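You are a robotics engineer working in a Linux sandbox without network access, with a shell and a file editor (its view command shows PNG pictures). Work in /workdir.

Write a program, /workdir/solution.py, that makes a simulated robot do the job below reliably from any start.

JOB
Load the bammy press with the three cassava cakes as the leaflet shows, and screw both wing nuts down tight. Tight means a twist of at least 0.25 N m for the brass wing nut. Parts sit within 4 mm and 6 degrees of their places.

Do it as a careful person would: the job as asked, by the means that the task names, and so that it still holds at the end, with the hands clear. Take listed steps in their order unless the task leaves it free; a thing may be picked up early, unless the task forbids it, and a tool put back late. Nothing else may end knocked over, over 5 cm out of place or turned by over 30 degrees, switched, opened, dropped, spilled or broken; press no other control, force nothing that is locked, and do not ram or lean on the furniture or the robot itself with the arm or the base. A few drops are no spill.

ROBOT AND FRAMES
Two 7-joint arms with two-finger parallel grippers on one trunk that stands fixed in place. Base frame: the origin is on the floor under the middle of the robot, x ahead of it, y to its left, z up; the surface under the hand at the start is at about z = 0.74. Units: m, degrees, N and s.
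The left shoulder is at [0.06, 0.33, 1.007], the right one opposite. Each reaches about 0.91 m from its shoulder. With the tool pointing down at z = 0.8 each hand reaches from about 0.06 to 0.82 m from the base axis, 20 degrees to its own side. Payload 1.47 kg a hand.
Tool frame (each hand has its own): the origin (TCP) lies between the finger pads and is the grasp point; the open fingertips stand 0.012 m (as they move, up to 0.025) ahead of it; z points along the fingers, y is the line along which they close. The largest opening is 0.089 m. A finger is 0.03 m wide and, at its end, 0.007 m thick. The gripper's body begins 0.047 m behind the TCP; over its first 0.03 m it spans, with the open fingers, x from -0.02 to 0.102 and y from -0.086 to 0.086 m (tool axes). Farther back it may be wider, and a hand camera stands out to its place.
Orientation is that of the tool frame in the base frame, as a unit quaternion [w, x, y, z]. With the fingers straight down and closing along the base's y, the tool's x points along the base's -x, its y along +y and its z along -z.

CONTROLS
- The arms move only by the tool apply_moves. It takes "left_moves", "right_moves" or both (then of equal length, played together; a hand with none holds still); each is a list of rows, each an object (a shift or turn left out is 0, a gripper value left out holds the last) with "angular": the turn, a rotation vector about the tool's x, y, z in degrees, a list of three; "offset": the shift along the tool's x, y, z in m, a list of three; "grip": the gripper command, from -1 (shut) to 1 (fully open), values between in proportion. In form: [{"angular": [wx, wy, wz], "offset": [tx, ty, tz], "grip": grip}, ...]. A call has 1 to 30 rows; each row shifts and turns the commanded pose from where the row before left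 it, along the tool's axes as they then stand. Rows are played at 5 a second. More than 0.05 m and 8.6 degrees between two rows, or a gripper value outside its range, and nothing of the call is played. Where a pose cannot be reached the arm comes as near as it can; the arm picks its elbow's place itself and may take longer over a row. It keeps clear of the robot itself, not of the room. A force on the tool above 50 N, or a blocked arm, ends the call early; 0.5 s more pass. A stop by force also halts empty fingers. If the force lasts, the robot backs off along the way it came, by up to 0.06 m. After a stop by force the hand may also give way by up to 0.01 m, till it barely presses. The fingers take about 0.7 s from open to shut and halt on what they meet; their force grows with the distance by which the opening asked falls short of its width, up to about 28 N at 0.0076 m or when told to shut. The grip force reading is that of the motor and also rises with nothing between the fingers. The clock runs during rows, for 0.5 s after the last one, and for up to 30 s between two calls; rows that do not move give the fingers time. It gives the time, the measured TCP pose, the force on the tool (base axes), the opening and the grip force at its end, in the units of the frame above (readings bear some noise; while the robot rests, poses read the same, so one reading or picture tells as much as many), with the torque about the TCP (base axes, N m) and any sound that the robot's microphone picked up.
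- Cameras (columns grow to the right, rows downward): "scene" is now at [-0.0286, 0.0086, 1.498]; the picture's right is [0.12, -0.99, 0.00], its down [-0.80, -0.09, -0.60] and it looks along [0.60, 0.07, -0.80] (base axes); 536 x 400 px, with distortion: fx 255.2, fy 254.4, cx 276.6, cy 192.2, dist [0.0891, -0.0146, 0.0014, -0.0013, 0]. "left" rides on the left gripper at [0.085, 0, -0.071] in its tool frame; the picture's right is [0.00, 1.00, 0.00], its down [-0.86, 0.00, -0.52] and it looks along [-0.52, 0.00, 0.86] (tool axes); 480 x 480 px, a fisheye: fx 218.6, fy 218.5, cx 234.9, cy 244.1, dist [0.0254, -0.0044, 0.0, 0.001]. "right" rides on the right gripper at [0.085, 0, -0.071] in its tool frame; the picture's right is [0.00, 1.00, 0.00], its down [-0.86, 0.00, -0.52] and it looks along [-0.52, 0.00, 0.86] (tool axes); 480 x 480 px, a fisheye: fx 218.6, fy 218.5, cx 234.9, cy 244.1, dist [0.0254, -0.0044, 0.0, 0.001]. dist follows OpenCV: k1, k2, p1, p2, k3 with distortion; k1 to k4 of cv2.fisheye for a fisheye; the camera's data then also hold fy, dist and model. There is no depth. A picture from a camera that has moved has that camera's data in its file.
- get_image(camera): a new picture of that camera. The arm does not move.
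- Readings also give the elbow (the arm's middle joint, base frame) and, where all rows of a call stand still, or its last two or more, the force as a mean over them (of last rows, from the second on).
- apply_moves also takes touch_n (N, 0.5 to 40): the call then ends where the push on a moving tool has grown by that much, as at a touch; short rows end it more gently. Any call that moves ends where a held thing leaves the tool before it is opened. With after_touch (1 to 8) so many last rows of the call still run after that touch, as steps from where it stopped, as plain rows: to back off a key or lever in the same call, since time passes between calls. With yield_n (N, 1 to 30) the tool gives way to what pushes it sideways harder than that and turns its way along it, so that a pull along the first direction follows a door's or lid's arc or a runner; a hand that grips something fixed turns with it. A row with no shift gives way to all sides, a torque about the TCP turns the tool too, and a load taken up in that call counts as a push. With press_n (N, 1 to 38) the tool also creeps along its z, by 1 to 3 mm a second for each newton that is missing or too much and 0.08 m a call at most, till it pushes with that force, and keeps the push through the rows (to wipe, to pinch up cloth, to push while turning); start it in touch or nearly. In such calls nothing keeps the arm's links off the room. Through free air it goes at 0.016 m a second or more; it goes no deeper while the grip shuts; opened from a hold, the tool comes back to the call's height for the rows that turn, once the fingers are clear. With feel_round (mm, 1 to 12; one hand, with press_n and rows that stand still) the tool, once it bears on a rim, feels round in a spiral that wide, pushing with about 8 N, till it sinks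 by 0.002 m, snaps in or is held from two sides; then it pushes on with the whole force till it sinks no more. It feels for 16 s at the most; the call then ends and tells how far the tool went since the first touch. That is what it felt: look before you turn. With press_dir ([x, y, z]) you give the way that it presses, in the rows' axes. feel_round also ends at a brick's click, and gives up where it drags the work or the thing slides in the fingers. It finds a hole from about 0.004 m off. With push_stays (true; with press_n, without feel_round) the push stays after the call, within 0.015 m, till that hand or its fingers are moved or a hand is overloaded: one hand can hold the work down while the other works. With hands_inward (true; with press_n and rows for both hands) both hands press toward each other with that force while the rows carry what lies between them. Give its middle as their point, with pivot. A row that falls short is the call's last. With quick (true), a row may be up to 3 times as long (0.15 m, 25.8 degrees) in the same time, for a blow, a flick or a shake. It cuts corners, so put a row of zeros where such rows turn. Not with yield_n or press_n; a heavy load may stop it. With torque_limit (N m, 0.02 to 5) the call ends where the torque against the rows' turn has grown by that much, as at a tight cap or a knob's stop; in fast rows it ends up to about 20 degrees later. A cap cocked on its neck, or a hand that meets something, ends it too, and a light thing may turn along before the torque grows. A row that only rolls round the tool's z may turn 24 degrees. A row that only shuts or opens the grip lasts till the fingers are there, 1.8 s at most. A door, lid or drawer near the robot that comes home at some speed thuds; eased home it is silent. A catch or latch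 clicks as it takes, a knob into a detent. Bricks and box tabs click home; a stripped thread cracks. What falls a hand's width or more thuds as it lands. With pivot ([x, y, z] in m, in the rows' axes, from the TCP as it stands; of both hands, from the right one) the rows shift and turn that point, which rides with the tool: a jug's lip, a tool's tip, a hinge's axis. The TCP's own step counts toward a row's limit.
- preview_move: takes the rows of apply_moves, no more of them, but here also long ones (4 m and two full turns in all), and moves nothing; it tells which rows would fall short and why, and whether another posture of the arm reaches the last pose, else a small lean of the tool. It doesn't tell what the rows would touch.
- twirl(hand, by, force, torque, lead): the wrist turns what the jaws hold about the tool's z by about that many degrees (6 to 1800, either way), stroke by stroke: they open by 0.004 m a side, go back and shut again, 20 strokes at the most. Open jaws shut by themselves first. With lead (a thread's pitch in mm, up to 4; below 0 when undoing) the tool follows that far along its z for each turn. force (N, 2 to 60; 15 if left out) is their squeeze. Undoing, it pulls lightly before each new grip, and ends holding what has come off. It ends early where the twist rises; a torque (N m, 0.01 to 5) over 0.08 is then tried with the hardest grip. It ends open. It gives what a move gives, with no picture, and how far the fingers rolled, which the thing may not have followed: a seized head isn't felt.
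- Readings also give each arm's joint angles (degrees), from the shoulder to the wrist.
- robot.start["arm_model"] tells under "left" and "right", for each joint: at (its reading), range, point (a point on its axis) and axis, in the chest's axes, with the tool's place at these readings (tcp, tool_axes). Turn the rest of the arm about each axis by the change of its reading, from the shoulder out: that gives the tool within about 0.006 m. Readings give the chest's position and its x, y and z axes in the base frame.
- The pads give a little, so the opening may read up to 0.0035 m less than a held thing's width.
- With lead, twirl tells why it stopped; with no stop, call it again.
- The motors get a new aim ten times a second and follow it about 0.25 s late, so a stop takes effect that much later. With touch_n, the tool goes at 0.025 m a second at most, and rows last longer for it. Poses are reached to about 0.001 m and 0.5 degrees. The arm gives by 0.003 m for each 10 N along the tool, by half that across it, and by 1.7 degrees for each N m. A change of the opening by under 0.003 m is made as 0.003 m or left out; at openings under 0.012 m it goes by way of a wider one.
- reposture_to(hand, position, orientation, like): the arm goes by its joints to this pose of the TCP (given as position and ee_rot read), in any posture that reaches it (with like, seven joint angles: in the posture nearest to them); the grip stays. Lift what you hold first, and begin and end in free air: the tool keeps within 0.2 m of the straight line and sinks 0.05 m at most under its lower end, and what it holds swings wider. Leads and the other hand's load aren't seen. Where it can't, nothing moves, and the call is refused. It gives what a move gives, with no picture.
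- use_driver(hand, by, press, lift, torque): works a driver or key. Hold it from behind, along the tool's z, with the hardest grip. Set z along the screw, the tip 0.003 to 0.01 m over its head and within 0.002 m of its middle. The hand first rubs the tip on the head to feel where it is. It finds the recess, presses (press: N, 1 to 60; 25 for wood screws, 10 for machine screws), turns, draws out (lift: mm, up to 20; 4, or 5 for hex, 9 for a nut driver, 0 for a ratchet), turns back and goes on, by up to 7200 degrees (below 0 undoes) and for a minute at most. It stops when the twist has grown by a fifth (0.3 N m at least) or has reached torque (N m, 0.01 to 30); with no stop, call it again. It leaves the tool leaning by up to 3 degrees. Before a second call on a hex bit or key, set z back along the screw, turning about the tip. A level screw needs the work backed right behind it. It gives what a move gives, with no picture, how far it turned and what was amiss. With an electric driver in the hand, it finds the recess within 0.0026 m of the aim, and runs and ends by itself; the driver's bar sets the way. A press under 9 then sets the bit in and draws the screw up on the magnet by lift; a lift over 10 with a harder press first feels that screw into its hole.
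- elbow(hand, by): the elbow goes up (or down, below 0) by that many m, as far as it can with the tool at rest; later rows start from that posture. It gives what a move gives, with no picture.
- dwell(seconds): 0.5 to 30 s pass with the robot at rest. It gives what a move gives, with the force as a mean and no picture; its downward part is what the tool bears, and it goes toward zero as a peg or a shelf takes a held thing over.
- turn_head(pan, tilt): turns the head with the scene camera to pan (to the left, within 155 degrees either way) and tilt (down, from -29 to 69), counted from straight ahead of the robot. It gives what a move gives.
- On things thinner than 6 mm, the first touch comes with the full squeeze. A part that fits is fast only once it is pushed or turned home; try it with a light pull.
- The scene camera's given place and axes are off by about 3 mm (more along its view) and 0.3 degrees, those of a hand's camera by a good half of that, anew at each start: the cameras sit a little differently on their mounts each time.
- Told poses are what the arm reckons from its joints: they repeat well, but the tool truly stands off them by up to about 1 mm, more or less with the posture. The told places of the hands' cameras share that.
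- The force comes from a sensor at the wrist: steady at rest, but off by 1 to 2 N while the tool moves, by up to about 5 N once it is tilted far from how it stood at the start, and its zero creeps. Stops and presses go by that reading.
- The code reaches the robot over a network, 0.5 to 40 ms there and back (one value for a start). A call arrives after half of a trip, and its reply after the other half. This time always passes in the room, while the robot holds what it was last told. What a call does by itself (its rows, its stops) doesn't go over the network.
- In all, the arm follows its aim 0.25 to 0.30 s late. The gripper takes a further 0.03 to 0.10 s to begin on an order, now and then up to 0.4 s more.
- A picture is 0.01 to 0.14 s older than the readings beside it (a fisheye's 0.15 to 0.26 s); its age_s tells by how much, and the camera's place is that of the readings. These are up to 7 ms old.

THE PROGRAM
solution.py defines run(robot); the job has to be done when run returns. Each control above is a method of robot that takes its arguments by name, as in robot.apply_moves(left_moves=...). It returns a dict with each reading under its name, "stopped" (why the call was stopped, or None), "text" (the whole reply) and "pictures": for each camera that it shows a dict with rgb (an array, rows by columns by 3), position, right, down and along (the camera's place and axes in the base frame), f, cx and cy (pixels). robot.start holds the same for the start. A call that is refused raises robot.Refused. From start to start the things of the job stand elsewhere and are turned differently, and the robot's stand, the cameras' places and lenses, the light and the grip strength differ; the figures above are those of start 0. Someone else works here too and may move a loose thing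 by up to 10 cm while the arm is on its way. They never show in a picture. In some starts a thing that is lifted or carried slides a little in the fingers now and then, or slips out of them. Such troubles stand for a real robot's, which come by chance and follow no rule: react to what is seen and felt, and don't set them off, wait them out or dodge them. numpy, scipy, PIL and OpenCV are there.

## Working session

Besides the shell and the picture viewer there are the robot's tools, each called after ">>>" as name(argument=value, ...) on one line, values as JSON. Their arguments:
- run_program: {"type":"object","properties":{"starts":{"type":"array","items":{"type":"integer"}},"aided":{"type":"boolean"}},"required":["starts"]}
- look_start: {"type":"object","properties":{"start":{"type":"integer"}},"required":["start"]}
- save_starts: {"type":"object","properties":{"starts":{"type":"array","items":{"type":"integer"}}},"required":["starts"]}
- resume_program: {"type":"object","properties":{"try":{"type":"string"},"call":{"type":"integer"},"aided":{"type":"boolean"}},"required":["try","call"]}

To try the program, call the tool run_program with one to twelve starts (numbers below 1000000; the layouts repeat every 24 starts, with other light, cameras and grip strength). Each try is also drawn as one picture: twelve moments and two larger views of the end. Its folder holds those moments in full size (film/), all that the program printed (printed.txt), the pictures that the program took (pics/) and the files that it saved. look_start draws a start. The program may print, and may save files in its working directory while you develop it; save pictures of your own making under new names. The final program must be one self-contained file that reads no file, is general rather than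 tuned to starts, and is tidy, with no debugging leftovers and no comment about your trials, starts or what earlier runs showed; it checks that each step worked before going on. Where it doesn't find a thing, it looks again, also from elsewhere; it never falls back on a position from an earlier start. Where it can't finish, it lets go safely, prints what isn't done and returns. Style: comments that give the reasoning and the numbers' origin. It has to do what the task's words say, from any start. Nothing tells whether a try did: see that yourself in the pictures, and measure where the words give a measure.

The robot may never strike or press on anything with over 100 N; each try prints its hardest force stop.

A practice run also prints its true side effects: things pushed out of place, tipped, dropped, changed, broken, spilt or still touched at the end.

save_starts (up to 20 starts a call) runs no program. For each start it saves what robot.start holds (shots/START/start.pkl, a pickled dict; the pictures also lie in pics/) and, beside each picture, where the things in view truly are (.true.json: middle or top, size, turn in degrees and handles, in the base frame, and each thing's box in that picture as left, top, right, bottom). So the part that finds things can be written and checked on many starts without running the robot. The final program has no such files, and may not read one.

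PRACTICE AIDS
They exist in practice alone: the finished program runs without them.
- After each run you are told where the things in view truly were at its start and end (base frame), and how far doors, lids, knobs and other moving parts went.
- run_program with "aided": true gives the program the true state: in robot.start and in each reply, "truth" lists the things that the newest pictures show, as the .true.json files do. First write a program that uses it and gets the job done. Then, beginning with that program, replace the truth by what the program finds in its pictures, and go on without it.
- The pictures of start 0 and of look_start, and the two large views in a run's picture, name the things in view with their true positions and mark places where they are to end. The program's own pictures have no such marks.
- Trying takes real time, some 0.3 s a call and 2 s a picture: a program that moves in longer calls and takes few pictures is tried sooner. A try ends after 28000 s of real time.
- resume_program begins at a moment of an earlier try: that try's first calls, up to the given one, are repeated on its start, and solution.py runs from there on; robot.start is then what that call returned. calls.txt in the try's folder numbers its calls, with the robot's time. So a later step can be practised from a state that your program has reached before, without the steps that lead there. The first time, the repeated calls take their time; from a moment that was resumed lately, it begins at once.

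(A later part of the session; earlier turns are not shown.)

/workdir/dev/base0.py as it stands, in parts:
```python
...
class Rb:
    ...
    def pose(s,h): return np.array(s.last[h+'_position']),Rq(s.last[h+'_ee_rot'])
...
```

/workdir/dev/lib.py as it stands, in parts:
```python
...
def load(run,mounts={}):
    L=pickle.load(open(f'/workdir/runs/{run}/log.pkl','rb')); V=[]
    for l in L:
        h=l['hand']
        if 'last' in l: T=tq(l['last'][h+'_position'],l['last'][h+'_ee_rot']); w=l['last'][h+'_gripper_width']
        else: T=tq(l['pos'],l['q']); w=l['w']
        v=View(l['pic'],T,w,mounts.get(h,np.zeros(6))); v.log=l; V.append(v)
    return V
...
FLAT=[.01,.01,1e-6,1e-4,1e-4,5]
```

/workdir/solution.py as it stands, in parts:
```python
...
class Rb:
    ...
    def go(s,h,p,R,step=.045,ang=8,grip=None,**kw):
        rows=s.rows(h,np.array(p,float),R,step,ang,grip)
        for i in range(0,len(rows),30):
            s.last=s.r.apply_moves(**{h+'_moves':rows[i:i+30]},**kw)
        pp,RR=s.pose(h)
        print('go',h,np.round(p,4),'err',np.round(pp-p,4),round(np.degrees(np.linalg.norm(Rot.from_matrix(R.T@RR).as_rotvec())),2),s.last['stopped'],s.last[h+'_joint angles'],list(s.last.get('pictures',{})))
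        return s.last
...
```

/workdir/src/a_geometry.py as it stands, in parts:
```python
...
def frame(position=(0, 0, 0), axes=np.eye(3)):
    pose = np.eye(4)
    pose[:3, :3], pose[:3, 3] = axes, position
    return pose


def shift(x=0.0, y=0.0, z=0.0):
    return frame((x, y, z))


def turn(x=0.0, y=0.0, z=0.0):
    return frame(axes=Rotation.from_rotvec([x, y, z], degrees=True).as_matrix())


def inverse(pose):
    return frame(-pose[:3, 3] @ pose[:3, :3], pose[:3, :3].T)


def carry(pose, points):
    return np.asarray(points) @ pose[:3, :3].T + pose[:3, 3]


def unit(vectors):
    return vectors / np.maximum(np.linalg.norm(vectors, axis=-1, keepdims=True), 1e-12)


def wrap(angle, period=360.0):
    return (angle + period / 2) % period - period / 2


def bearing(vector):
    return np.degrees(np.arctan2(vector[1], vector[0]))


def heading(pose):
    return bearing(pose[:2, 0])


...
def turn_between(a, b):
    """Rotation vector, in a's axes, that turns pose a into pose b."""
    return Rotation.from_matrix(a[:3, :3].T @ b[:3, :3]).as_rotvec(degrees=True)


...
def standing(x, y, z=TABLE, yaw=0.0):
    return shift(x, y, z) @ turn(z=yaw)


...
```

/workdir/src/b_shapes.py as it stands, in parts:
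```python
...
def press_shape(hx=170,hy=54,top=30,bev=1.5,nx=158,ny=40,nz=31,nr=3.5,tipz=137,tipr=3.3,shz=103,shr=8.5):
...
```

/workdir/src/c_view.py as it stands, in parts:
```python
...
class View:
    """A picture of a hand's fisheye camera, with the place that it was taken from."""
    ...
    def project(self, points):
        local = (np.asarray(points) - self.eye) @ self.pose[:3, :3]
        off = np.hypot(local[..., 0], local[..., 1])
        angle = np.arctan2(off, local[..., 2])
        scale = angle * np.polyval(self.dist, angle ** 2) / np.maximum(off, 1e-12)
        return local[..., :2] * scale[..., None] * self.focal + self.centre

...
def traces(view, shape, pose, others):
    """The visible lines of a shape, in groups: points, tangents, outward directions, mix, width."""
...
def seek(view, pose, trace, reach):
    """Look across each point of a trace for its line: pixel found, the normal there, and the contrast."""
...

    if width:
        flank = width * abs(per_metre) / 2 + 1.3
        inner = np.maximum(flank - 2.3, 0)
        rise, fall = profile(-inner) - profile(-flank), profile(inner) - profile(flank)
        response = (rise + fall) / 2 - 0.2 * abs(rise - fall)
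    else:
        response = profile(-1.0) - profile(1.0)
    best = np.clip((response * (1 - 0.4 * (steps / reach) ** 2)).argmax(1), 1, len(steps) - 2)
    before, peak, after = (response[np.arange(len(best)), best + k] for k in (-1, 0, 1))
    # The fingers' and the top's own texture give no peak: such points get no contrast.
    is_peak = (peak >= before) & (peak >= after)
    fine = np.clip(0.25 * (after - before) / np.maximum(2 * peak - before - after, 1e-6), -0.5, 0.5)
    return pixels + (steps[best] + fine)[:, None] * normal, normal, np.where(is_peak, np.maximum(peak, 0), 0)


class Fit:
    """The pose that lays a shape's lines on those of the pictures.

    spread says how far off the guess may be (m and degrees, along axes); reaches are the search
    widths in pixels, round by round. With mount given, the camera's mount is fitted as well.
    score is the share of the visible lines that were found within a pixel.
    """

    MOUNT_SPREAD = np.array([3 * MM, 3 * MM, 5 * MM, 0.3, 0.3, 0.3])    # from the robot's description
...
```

View /workdir/v/a.png

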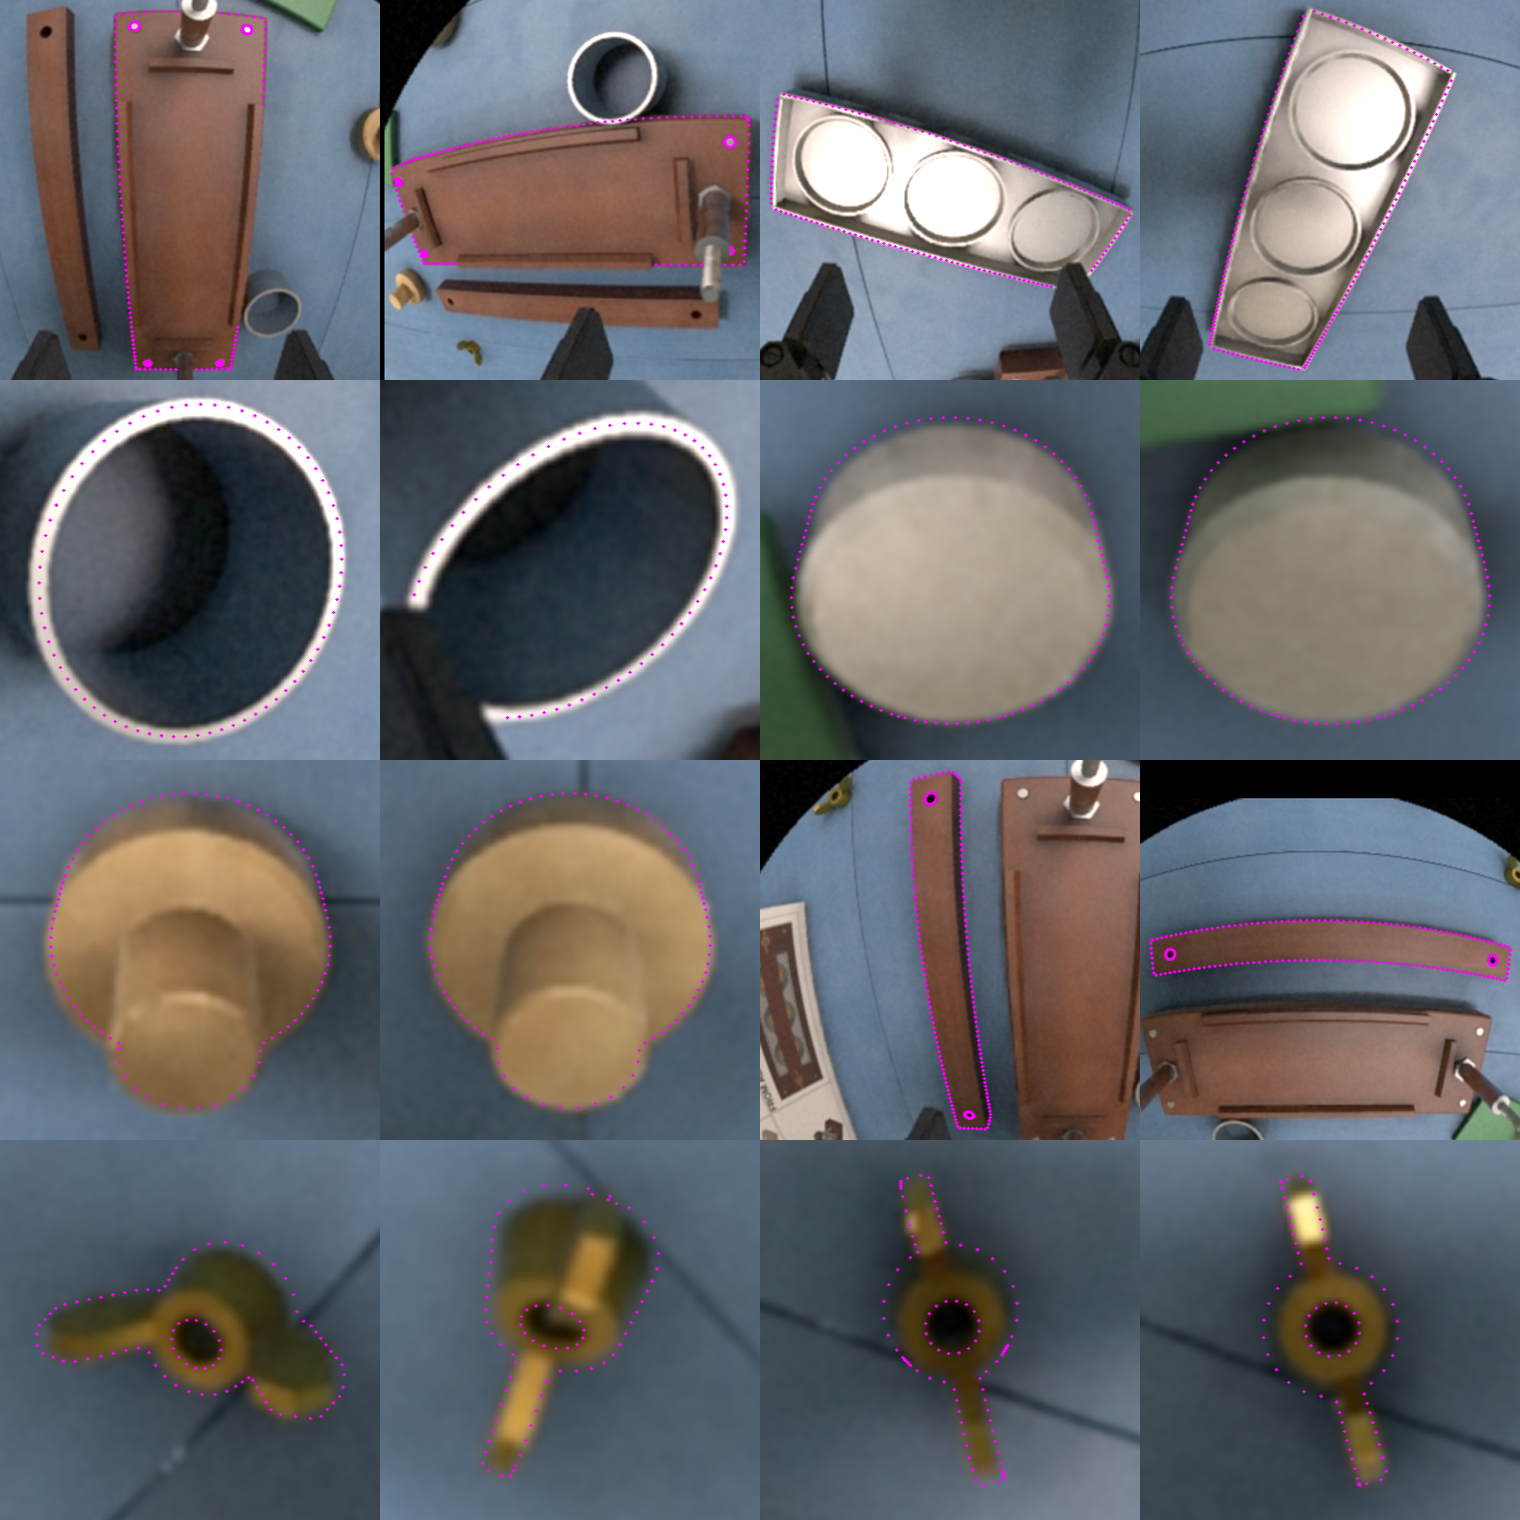

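```bash
cd /workdir; python3 - <<'E'
s=open('src/c_view.py').read()
a=s.index("    best = np.clip((response"); b=s.index("class Fit:")
s=s[:a]+'''    before, peak, after = response[:, :-2], response[:, 1:-1], response[:, 2:]
    peaks = np.where((peak >= before) & (peak >= after), np.maximum(peak, 0), 0)
    best = np.arange(len(peaks)), (peaks * (1 - 0.4 * (steps[1:-1] / reach) ** 2)).argmax(1)    # the nearer the better
    bend = np.maximum(2 * peak[best] - before[best] - after[best], 1e-6)
    offset = steps[1:-1][best[1]] + np.clip(0.25 * (after[best] - before[best]) / bend, -0.25, 0.25)
    return pixels + offset[:, None] * normal, normal, peaks[best]


'''+s[b:]
open('src/c_view.py','w').write(s)
E
cat >> dev/lib.py <<'E'
def resid(views,shape,pose,reach=3,others=()):
    out=[];w=[]
    for v in views:
        for tr in traces(v,shape,pose,others):
            px,n,c=seek(v,pose,tr,reach); out.append(((px-v.project(carry(pose,tr[0])))*n).sum(1)); w.append(c)
    return np.concatenate(out),np.concatenate(w)
def dimfit(make,p0,cases,step=.5,rounds=4,spread=FLAT,fixed={}):
    p=dict(p0); cases=[list(c) for c in cases]
    def cost(p,refit=False):
        sh=make(**p,**fixed); tot=0;n=0
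        for c in cases:
            f=Fit(c[0],sh,c[1],spread,(3,2) if refit else (2,))
            if refit: c[1]=f.pose
            r,w=resid(c[0],sh,f.pose); w=w**2/(w**2+64); tot+=(w*np.log1p((r/.4)**2)).sum(); n+=w.sum()
        return tot/n
    best=cost(p,True); print('start',best)
    for it in range(rounds):
        for k in p:
            for sg in(1,-1):
                imp=False
                for _ in range(8):
                    q=dict(p); q[k]+=sg*step; c=cost(q)
                    if c<best: best=c;p=q;imp=True
                    else: break
                if imp: break
        best=cost(p,True); step*=.6
    print(make.__name__,round(best,3),{k:round(v,2) for k,v in p.items()},[(c[1][:3,3],round(heading(c[1]),2)) for c in cases])
    return p,cases
E
cat > dev/m4.py <<'E'
exec(open('dev/lib.py').read())
ml,mr,pp=pickle.load(open('dev/m0.pkl','rb'))
V5=load('005_start0',dict(left=ml)); V6=load('006_start0',dict(left=ml,right=mr))
p=dict(hx=170,hy=54,top=30,bev=1.5,nx=158,ny=40,nz=31,nr=3.5)
for it in range(2):
    P=press_shape(**p)
    f=Fit(V5[12:28],P,pp,FLAT,(4,3,2,2),mount=ml); ml=f.mount; pp=f.pose
    print(f.pose[:3,3],heading(f.pose),f.mount*[1e3,1e3,1e3,1,1,1],f.score,f.count)
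    p,_=dimfit(press_shape,p,[(V5[12:28:2],pp)],rounds=3)
g=Fit(V6[13:17],P,pp,[1e-4,1e-4,1e-6,1e-4,1e-4,.02],(8,5,3,2,2),mount=np.zeros(6)); mr=g.mount
print(g.pose[:3,3],heading(g.pose),g.mount*[1e3,1e3,1e3,1,1,1],g.score,g.count)
pickle.dump((ml,mr,pp),open('dev/m0.pkl','wb'))
V5=load('005_start0',dict(left=ml)); V6=load('006_start0',dict(left=ml,right=mr))
dimfit(bar_shape,dict(hx=168,hy=17,h=22,hr=4.8,hd=148),[(V5[12:28:2],standing(.699,.101,yaw=90))])
dimfit(pan_shape,dict(hx=119.3,hy=40.3,top=18,w=1.5),[(V5[28:32],standing(.484,.473,yaw=-19))])
dimfit(ring_shape,dict(r=28.3,top=38,w=2.4),[(V5[36:42],standing(.731,.405)),(V5[12:24],standing(.503,.205))])
dimfit(cake_shape,dict(r=25,h=22,c0=2,c1=2,d0=2,d1=2),[(V6[21:25],standing(.363,-.275))])
dimfit(plunger_shape,dict(r=25.5,h=16,c0=2,d0=2,c1=1,kr=11,kh=46,kc=1),[(V5[32:36],standing(.41,.026)),(V6[17:21],standing(.61,-.407))])
E
time python3 dev/m4.py
```

```text
[0.5885 0.1186 0.74  ] 89.9507362654551 [ 1.3297 -0.6262 -3.4348 -0.2678  0.3207  0.0072] 0.7834704562453254 2674
start 1.068129144445856
press_shape 0.623 {'hx': 171.3, 'hy': 55.0, 'top': 29.2, 'bev': 1.5, 'nx': 157.98, 'ny': 40, 'nz': 29.82, 'nr': 3.5} [(array([0.5881, 0.1183, 0.74  ]), np.float64(90.0))]
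[0.5881 0.1185 0.74  ] 89.96227477754567 [ 1.4405 -0.3493 -3.5832 -0.1647  0.2662  0.0382] 0.909479686386315 2806
start 0.5929466878410214
press_shape 0.598 {'hx': 171.48, 'hy': 55.0, 'top': 29.2, 'bev': 1.5, 'nx': 157.98, 'ny': 40, 'nz': 29.82, 'nr': 3.5} [(array([0.5881, 0.1184, 0.74  ]), np.float64(89.97))]
[0.588  0.1185 0.74  ] 89.9582693730903 [ 0.9372  0.4375 -0.9655 -0.2888  0.1514 -0.1783] 0.7721179624664879 746
start 0.8555919868261556
bar_shape 0.456 {'hx': 167.85, 'hy': 16.91, 'h': 20.59, 'hr': 4.8, 'hd': 148.18} [(array([0.6996, 0.1004, 0.74  ]), np.float64(89.81))]
start 1.7832844421080416
pan_shape 0.236 {'hx': 122.26, 'hy': 41.6, 'top': 16.7, 'w': 2.92} [(array([0.4822, 0.4745, 0.74  ]), np.float64(-19.32))]
start 1.1730391003891238
ring_shape 0.599 {'r': 27.62, 'top': 38.18, 'w': 1.54} [(array([0.7319, 0.4049, 0.74  ]), np.float64(0.02)), (array([0.5037, 0.2036, 0.74  ]), np.float64(0.03))]
start 1.5568344190054302
cake_shape 0.815 {'r': 24.89, 'h': 26.7, 'c0': 2, 'c1': 4.09, 'd0': 1.28, 'd1': 2.18} [(array([ 0.3626, -0.2741,  0.74  ]), np.float64(0.86))]
start 1.3680360687876822
plunger_shape 0.967 {'r': 25.32, 'h': 17.48, 'c0': 2, 'd0': 2.84, 'c1': 1, 'kr': 11.8, 'kh': 45.7, 'kc': 1} [(array([0.4104, 0.0244, 0.74  ]), np.float64(5.16)), (array([ 0.6103, -0.4066,  0.74  ]), np.float64(2.07))]
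real	0m25.404s
user	0m24.709s
sys	0m0.667s
```

```bash
cd /workdir; cat > src/e_arm.py <<'E'
# ---------------------------------------------------------------- the arms

DOWN = frame(axes=np.diag([-1.0, 1.0, -1.0]))    # fingers down, camera on the -x side
WIDE = 0.0887                                     # the opening at grip 1


class Trouble(Exception):
    """A step did not go as it should."""


def swing_and_yaw(pose):
    """Split a tool's attitude into a yaw about the vertical and, after it, a swing away from it."""
    axis = np.cross(-UP, pose[:3, 2])
    swing = unit(axis) * np.degrees(np.arccos(np.clip(-pose[2, 2], -1, 1)))
    return swing, heading(turn(*-swing) @ pose @ DOWN)


class Arm:
    # From the arm's model: upper arm and forearm together, and the wrist's centre behind and beside the TCP.
    STRETCH, WRIST_BACK, WRIST_ASIDE = 0.649, 0.247, 0.076
    ROLL_LIMIT = 150    # of the last joint's 175 degrees; the rest is for the elbow's drift

    def __init__(self, robot, side):
        self.robot, self.side = robot, side
        self.sign = 1 if side == "left" else -1
        self.shoulder = np.add(robot.start["chest position"], robot.start["arm_model"][side]["point"][0])
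        self.mount = np.zeros(6)
        self.read(robot.start)

    def read(self, reply):
        w, x, y, z = reply[self.side + "_ee_rot"]
        self.pose = frame(reply[self.side + "_position"], Rotation.from_quat([x, y, z, w]).as_matrix())
        self.opening = reply[self.side + "_gripper_width"]
        self.squeeze = reply[self.side + "_grasp_force"]
        self.force = np.array(reply[self.side + "_contact_force"])
        self.torque = np.array(reply[self.side + "_ft_torque"])
        self.reply = reply
        return reply["stopped"]

    # ---- where the arm can go

    def outward(self, position):
        return bearing(position[:2] - self.shoulder[:2])

    def roll(self, pose):
        """The last joint's angle, near enough: 0 with the camera on the side away from the shoulder."""
        return wrap(swing_and_yaw(pose)[1] - self.outward(pose[:3, 3] - self.WRIST_BACK * pose[:3, 2]) - 180)

    def slack(self, pose):
        """How much farther the arm could stretch at this pose."""
        to_flange = pose[:3, 3] - self.WRIST_BACK * pose[:3, 2] - self.shoulder
        along = to_flange @ pose[:3, 2]
        across = np.sqrt(max(to_flange @ to_flange - along ** 2, 0))
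        return self.STRETCH - np.hypot(along, across - self.WRIST_ASIDE)

    def reaches(self, pose, spare=0.012):
        """The arm is neither stretched nor folded up (a wrist nearer than 0.2 m), and the roll is in range."""
        return spare < self.slack(pose) < self.STRETCH - 0.2 and abs(self.roll(pose)) < self.ROLL_LIMIT

    def stance(self, x, y, z, roll=0.0, tilt=0.0):
        """A tool pose with that roll, its fingers leaning away from the shoulder by tilt."""
        return shift(x, y, z) @ turn(z=self.outward(np.array([x, y]))) @ turn(y=-tilt) @ turn(z=180 + roll) @ DOWN

    def course(self, start, end, shares):
        """Poses along the straight line; the tool yaws the way round that the last joint allows."""
        (swing_a, yaw_a), (swing_b, yaw_b) = swing_and_yaw(start), swing_and_yaw(end)
        sweep = self.roll(end) - self.roll(start) + wrap(self.outward(end[:3, 3]) - self.outward(start[:3, 3]))
        sweep = wrap(yaw_b - yaw_a) if abs(wrap(yaw_b - yaw_a)) < 20 else sweep + wrap(yaw_b - yaw_a - sweep)
        return [shift(*(start[:3, 3] * (1 - s) + end[:3, 3] * s)) @ turn(*(swing_a * (1 - s) + swing_b * s))
                @ turn(z=yaw_a + sweep * s) @ DOWN for s in shares]

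    def steps(self, start, end, length, angle):
        """The course cut into steps of at most that length and angle."""
        probe = self.course(start, end, [0, 0.01])
        count = max(np.linalg.norm(end[:3, 3] - start[:3, 3]) / length,
                    100 * np.linalg.norm(turn_between(*probe)) / angle, 1)
        return self.course(start, end, np.linspace(0, 1, int(np.ceil(count)) + 1)[1:])

    # ---- moving

    def play(self, rows, **options):
        return self.read(self.robot.apply_moves(**{self.side + "_moves": rows}, **options))

    def follow(self, poses, **options):
        """Play the poses as rows. Returns why the robot stopped, or None."""
        for first in range(0, len(poses), 30):
            chain = [self.pose, *poses[first:first + 30]]
            rows = [{"offset": (inverse(a) @ b)[:3, 3].tolist(), "angular": turn_between(a, b).tolist()}
                    for a, b in zip(chain, chain[1:])]
            stopped = self.play(rows, **options)
            if stopped:
                return stopped
        return None

    def go(self, *goals, speed=0.2, rest=0):
        """Move through free air, and then stand for so many rows."""
        poses = []
        for start, end in zip([self.pose, *goals], goals):
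            poses += self.steps(start, end, speed / 5, 7.5)
        stopped = self.follow(poses + [goals[-1]] * rest)
        if stopped or np.linalg.norm(self.pose[:3, 3] - goals[-1][:3, 3]) > 10 * MM:
            raise Trouble(f"the {self.side} arm did not get where it was sent ({stopped})")

    def repose(self, goal):
        """Go by the joints to a pose high above the table, ending with the elbow up."""
        x, y, z, w = Rotation.from_matrix(goal[:3, :3]).as_quat()
        like = [-self.sign * self.outward(goal[:3, 3]), 20, 0, 95, 0, 60, self.sign * self.roll(goal)]
        try:
            self.read(self.robot.reposture_to(hand=self.side, position=goal[:3, 3].tolist(),
                                              orientation=[w, x, y, z], like=like))
        except self.robot.Refused:
            self.go(goal)

    def open_to(self, opening):
        self.play([{"grip": float(np.clip(2 * opening / WIDE - 1, -1, 1))}])

    def look(self):
        # A picture is up to 0.26 s older than its readings, so the arm first comes to rest.
        self.read(self.robot.dwell(seconds=0.5))
        picture = self.robot.get_image(camera=self.side)["pictures"][self.side]
        return View(picture, self.pose, self.opening, self.mount)
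E
cat > dev/hook.py <<'E'

# ---- dev hook
import pickle, time
LOG=[]; T0=time.time()
_look=Arm.look
def look(self):
    self.read(self.robot.dwell(seconds=0.5))
    r=self.robot.get_image(camera=self.side); picture=r["pictures"][self.side]
    self.truth=r.get('truth')
    LOG.append(dict(tag=getattr(self,'tag',''),hand=self.side,pic=picture,last={k:v for k,v in self.reply.items() if k not in('pictures','text','truth')},truth=r.get('truth'),mount=self.mount.copy()))
    v=View(picture,self.pose,self.opening,self.mount); v.n=len(LOG)-1; v.truth=self.truth
    return v
Arm.look=look
_run=run
def run(robot):
    try: _run(robot)
    finally:
        for l in LOG:
            l['pic']=dict(l['pic']); l['pic']['png']=cv2.imencode('.png',l['pic'].pop('rgb'))[1]
        pickle.dump(LOG,open('log.pkl','wb')); print('real time',round(time.time()-T0),'pictures',len(LOG))
E
python3 - <<'E'
s=open('dev/lib.py').read()
s=s.replace("        h=l['hand']\n","        h=l['hand']\n        if 'png' in l['pic']: l['pic']['rgb']=cv2.imdecode(l['pic'].pop('png'),1)\n")
s=s.replace("mounts.get(h,np.zeros(6))","mounts.get(h,l.get('mount',np.zeros(6)))").replace("[a-d]_*","[a-e]_*")
open('dev/lib.py','w').write(s)
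E
cat > dev/x_survey.py <<'E'
def run(robot):
    L,R=Arm(robot,'left'),Arm(robot,'right')
    np.set_printoptions(precision=2,suppress=True)
    def rep(a,g,tag):
        print(tag,a.side,(a.pose[:3,3]-g[:3,3])*1e3,turn_between(g,a.pose),a.reply[a.side+'_joint angles'],round(a.roll(g)),a.reply['t'],round(time.time()-T0))
    for a in (R,L):
        g=a.stance(.36,.5*a.sign,1.0); a.repose(g); rep(a,g,'park'); a.tag='survey'; a.look()
    for a,ys in ((L,(.56,.2)),(R,(-.48,-.14))):
        a.tag='survey'
        for g in (a.stance(.72,ys[0],.96,0,25),a.stance(.72,ys[1],.96,0,25),a.stance(.42,.17*a.sign,1.0)):
            a.go(g); rep(a,g,'go'); a.look(); rep(a,g,'  looked')
        a.tag='calib'
        c=np.array([.6,.12]); d=c-a.shoulder[:2]; u=unit(d); b=a.shoulder[:2]+u*min(np.linalg.norm(d),.62)
        for k,roll in enumerate((-135,-45,45,135)):
            p=b+np.array([-u[1],u[0]])*.07*(-1)**k
            g=a.stance(*p,.93,roll); a.go(g,rest=2*(k%2)); rep(a,g,'go'); a.look(); rep(a,g,'  looked')
        a.go(shift(z=.05)@a.pose)
        a.repose(a.stance(.36,.5*a.sign,1.0))
E
cat src/[a-e]_*.py dev/x_survey.py dev/hook.py > solution.py
```

```text
(no output)
```

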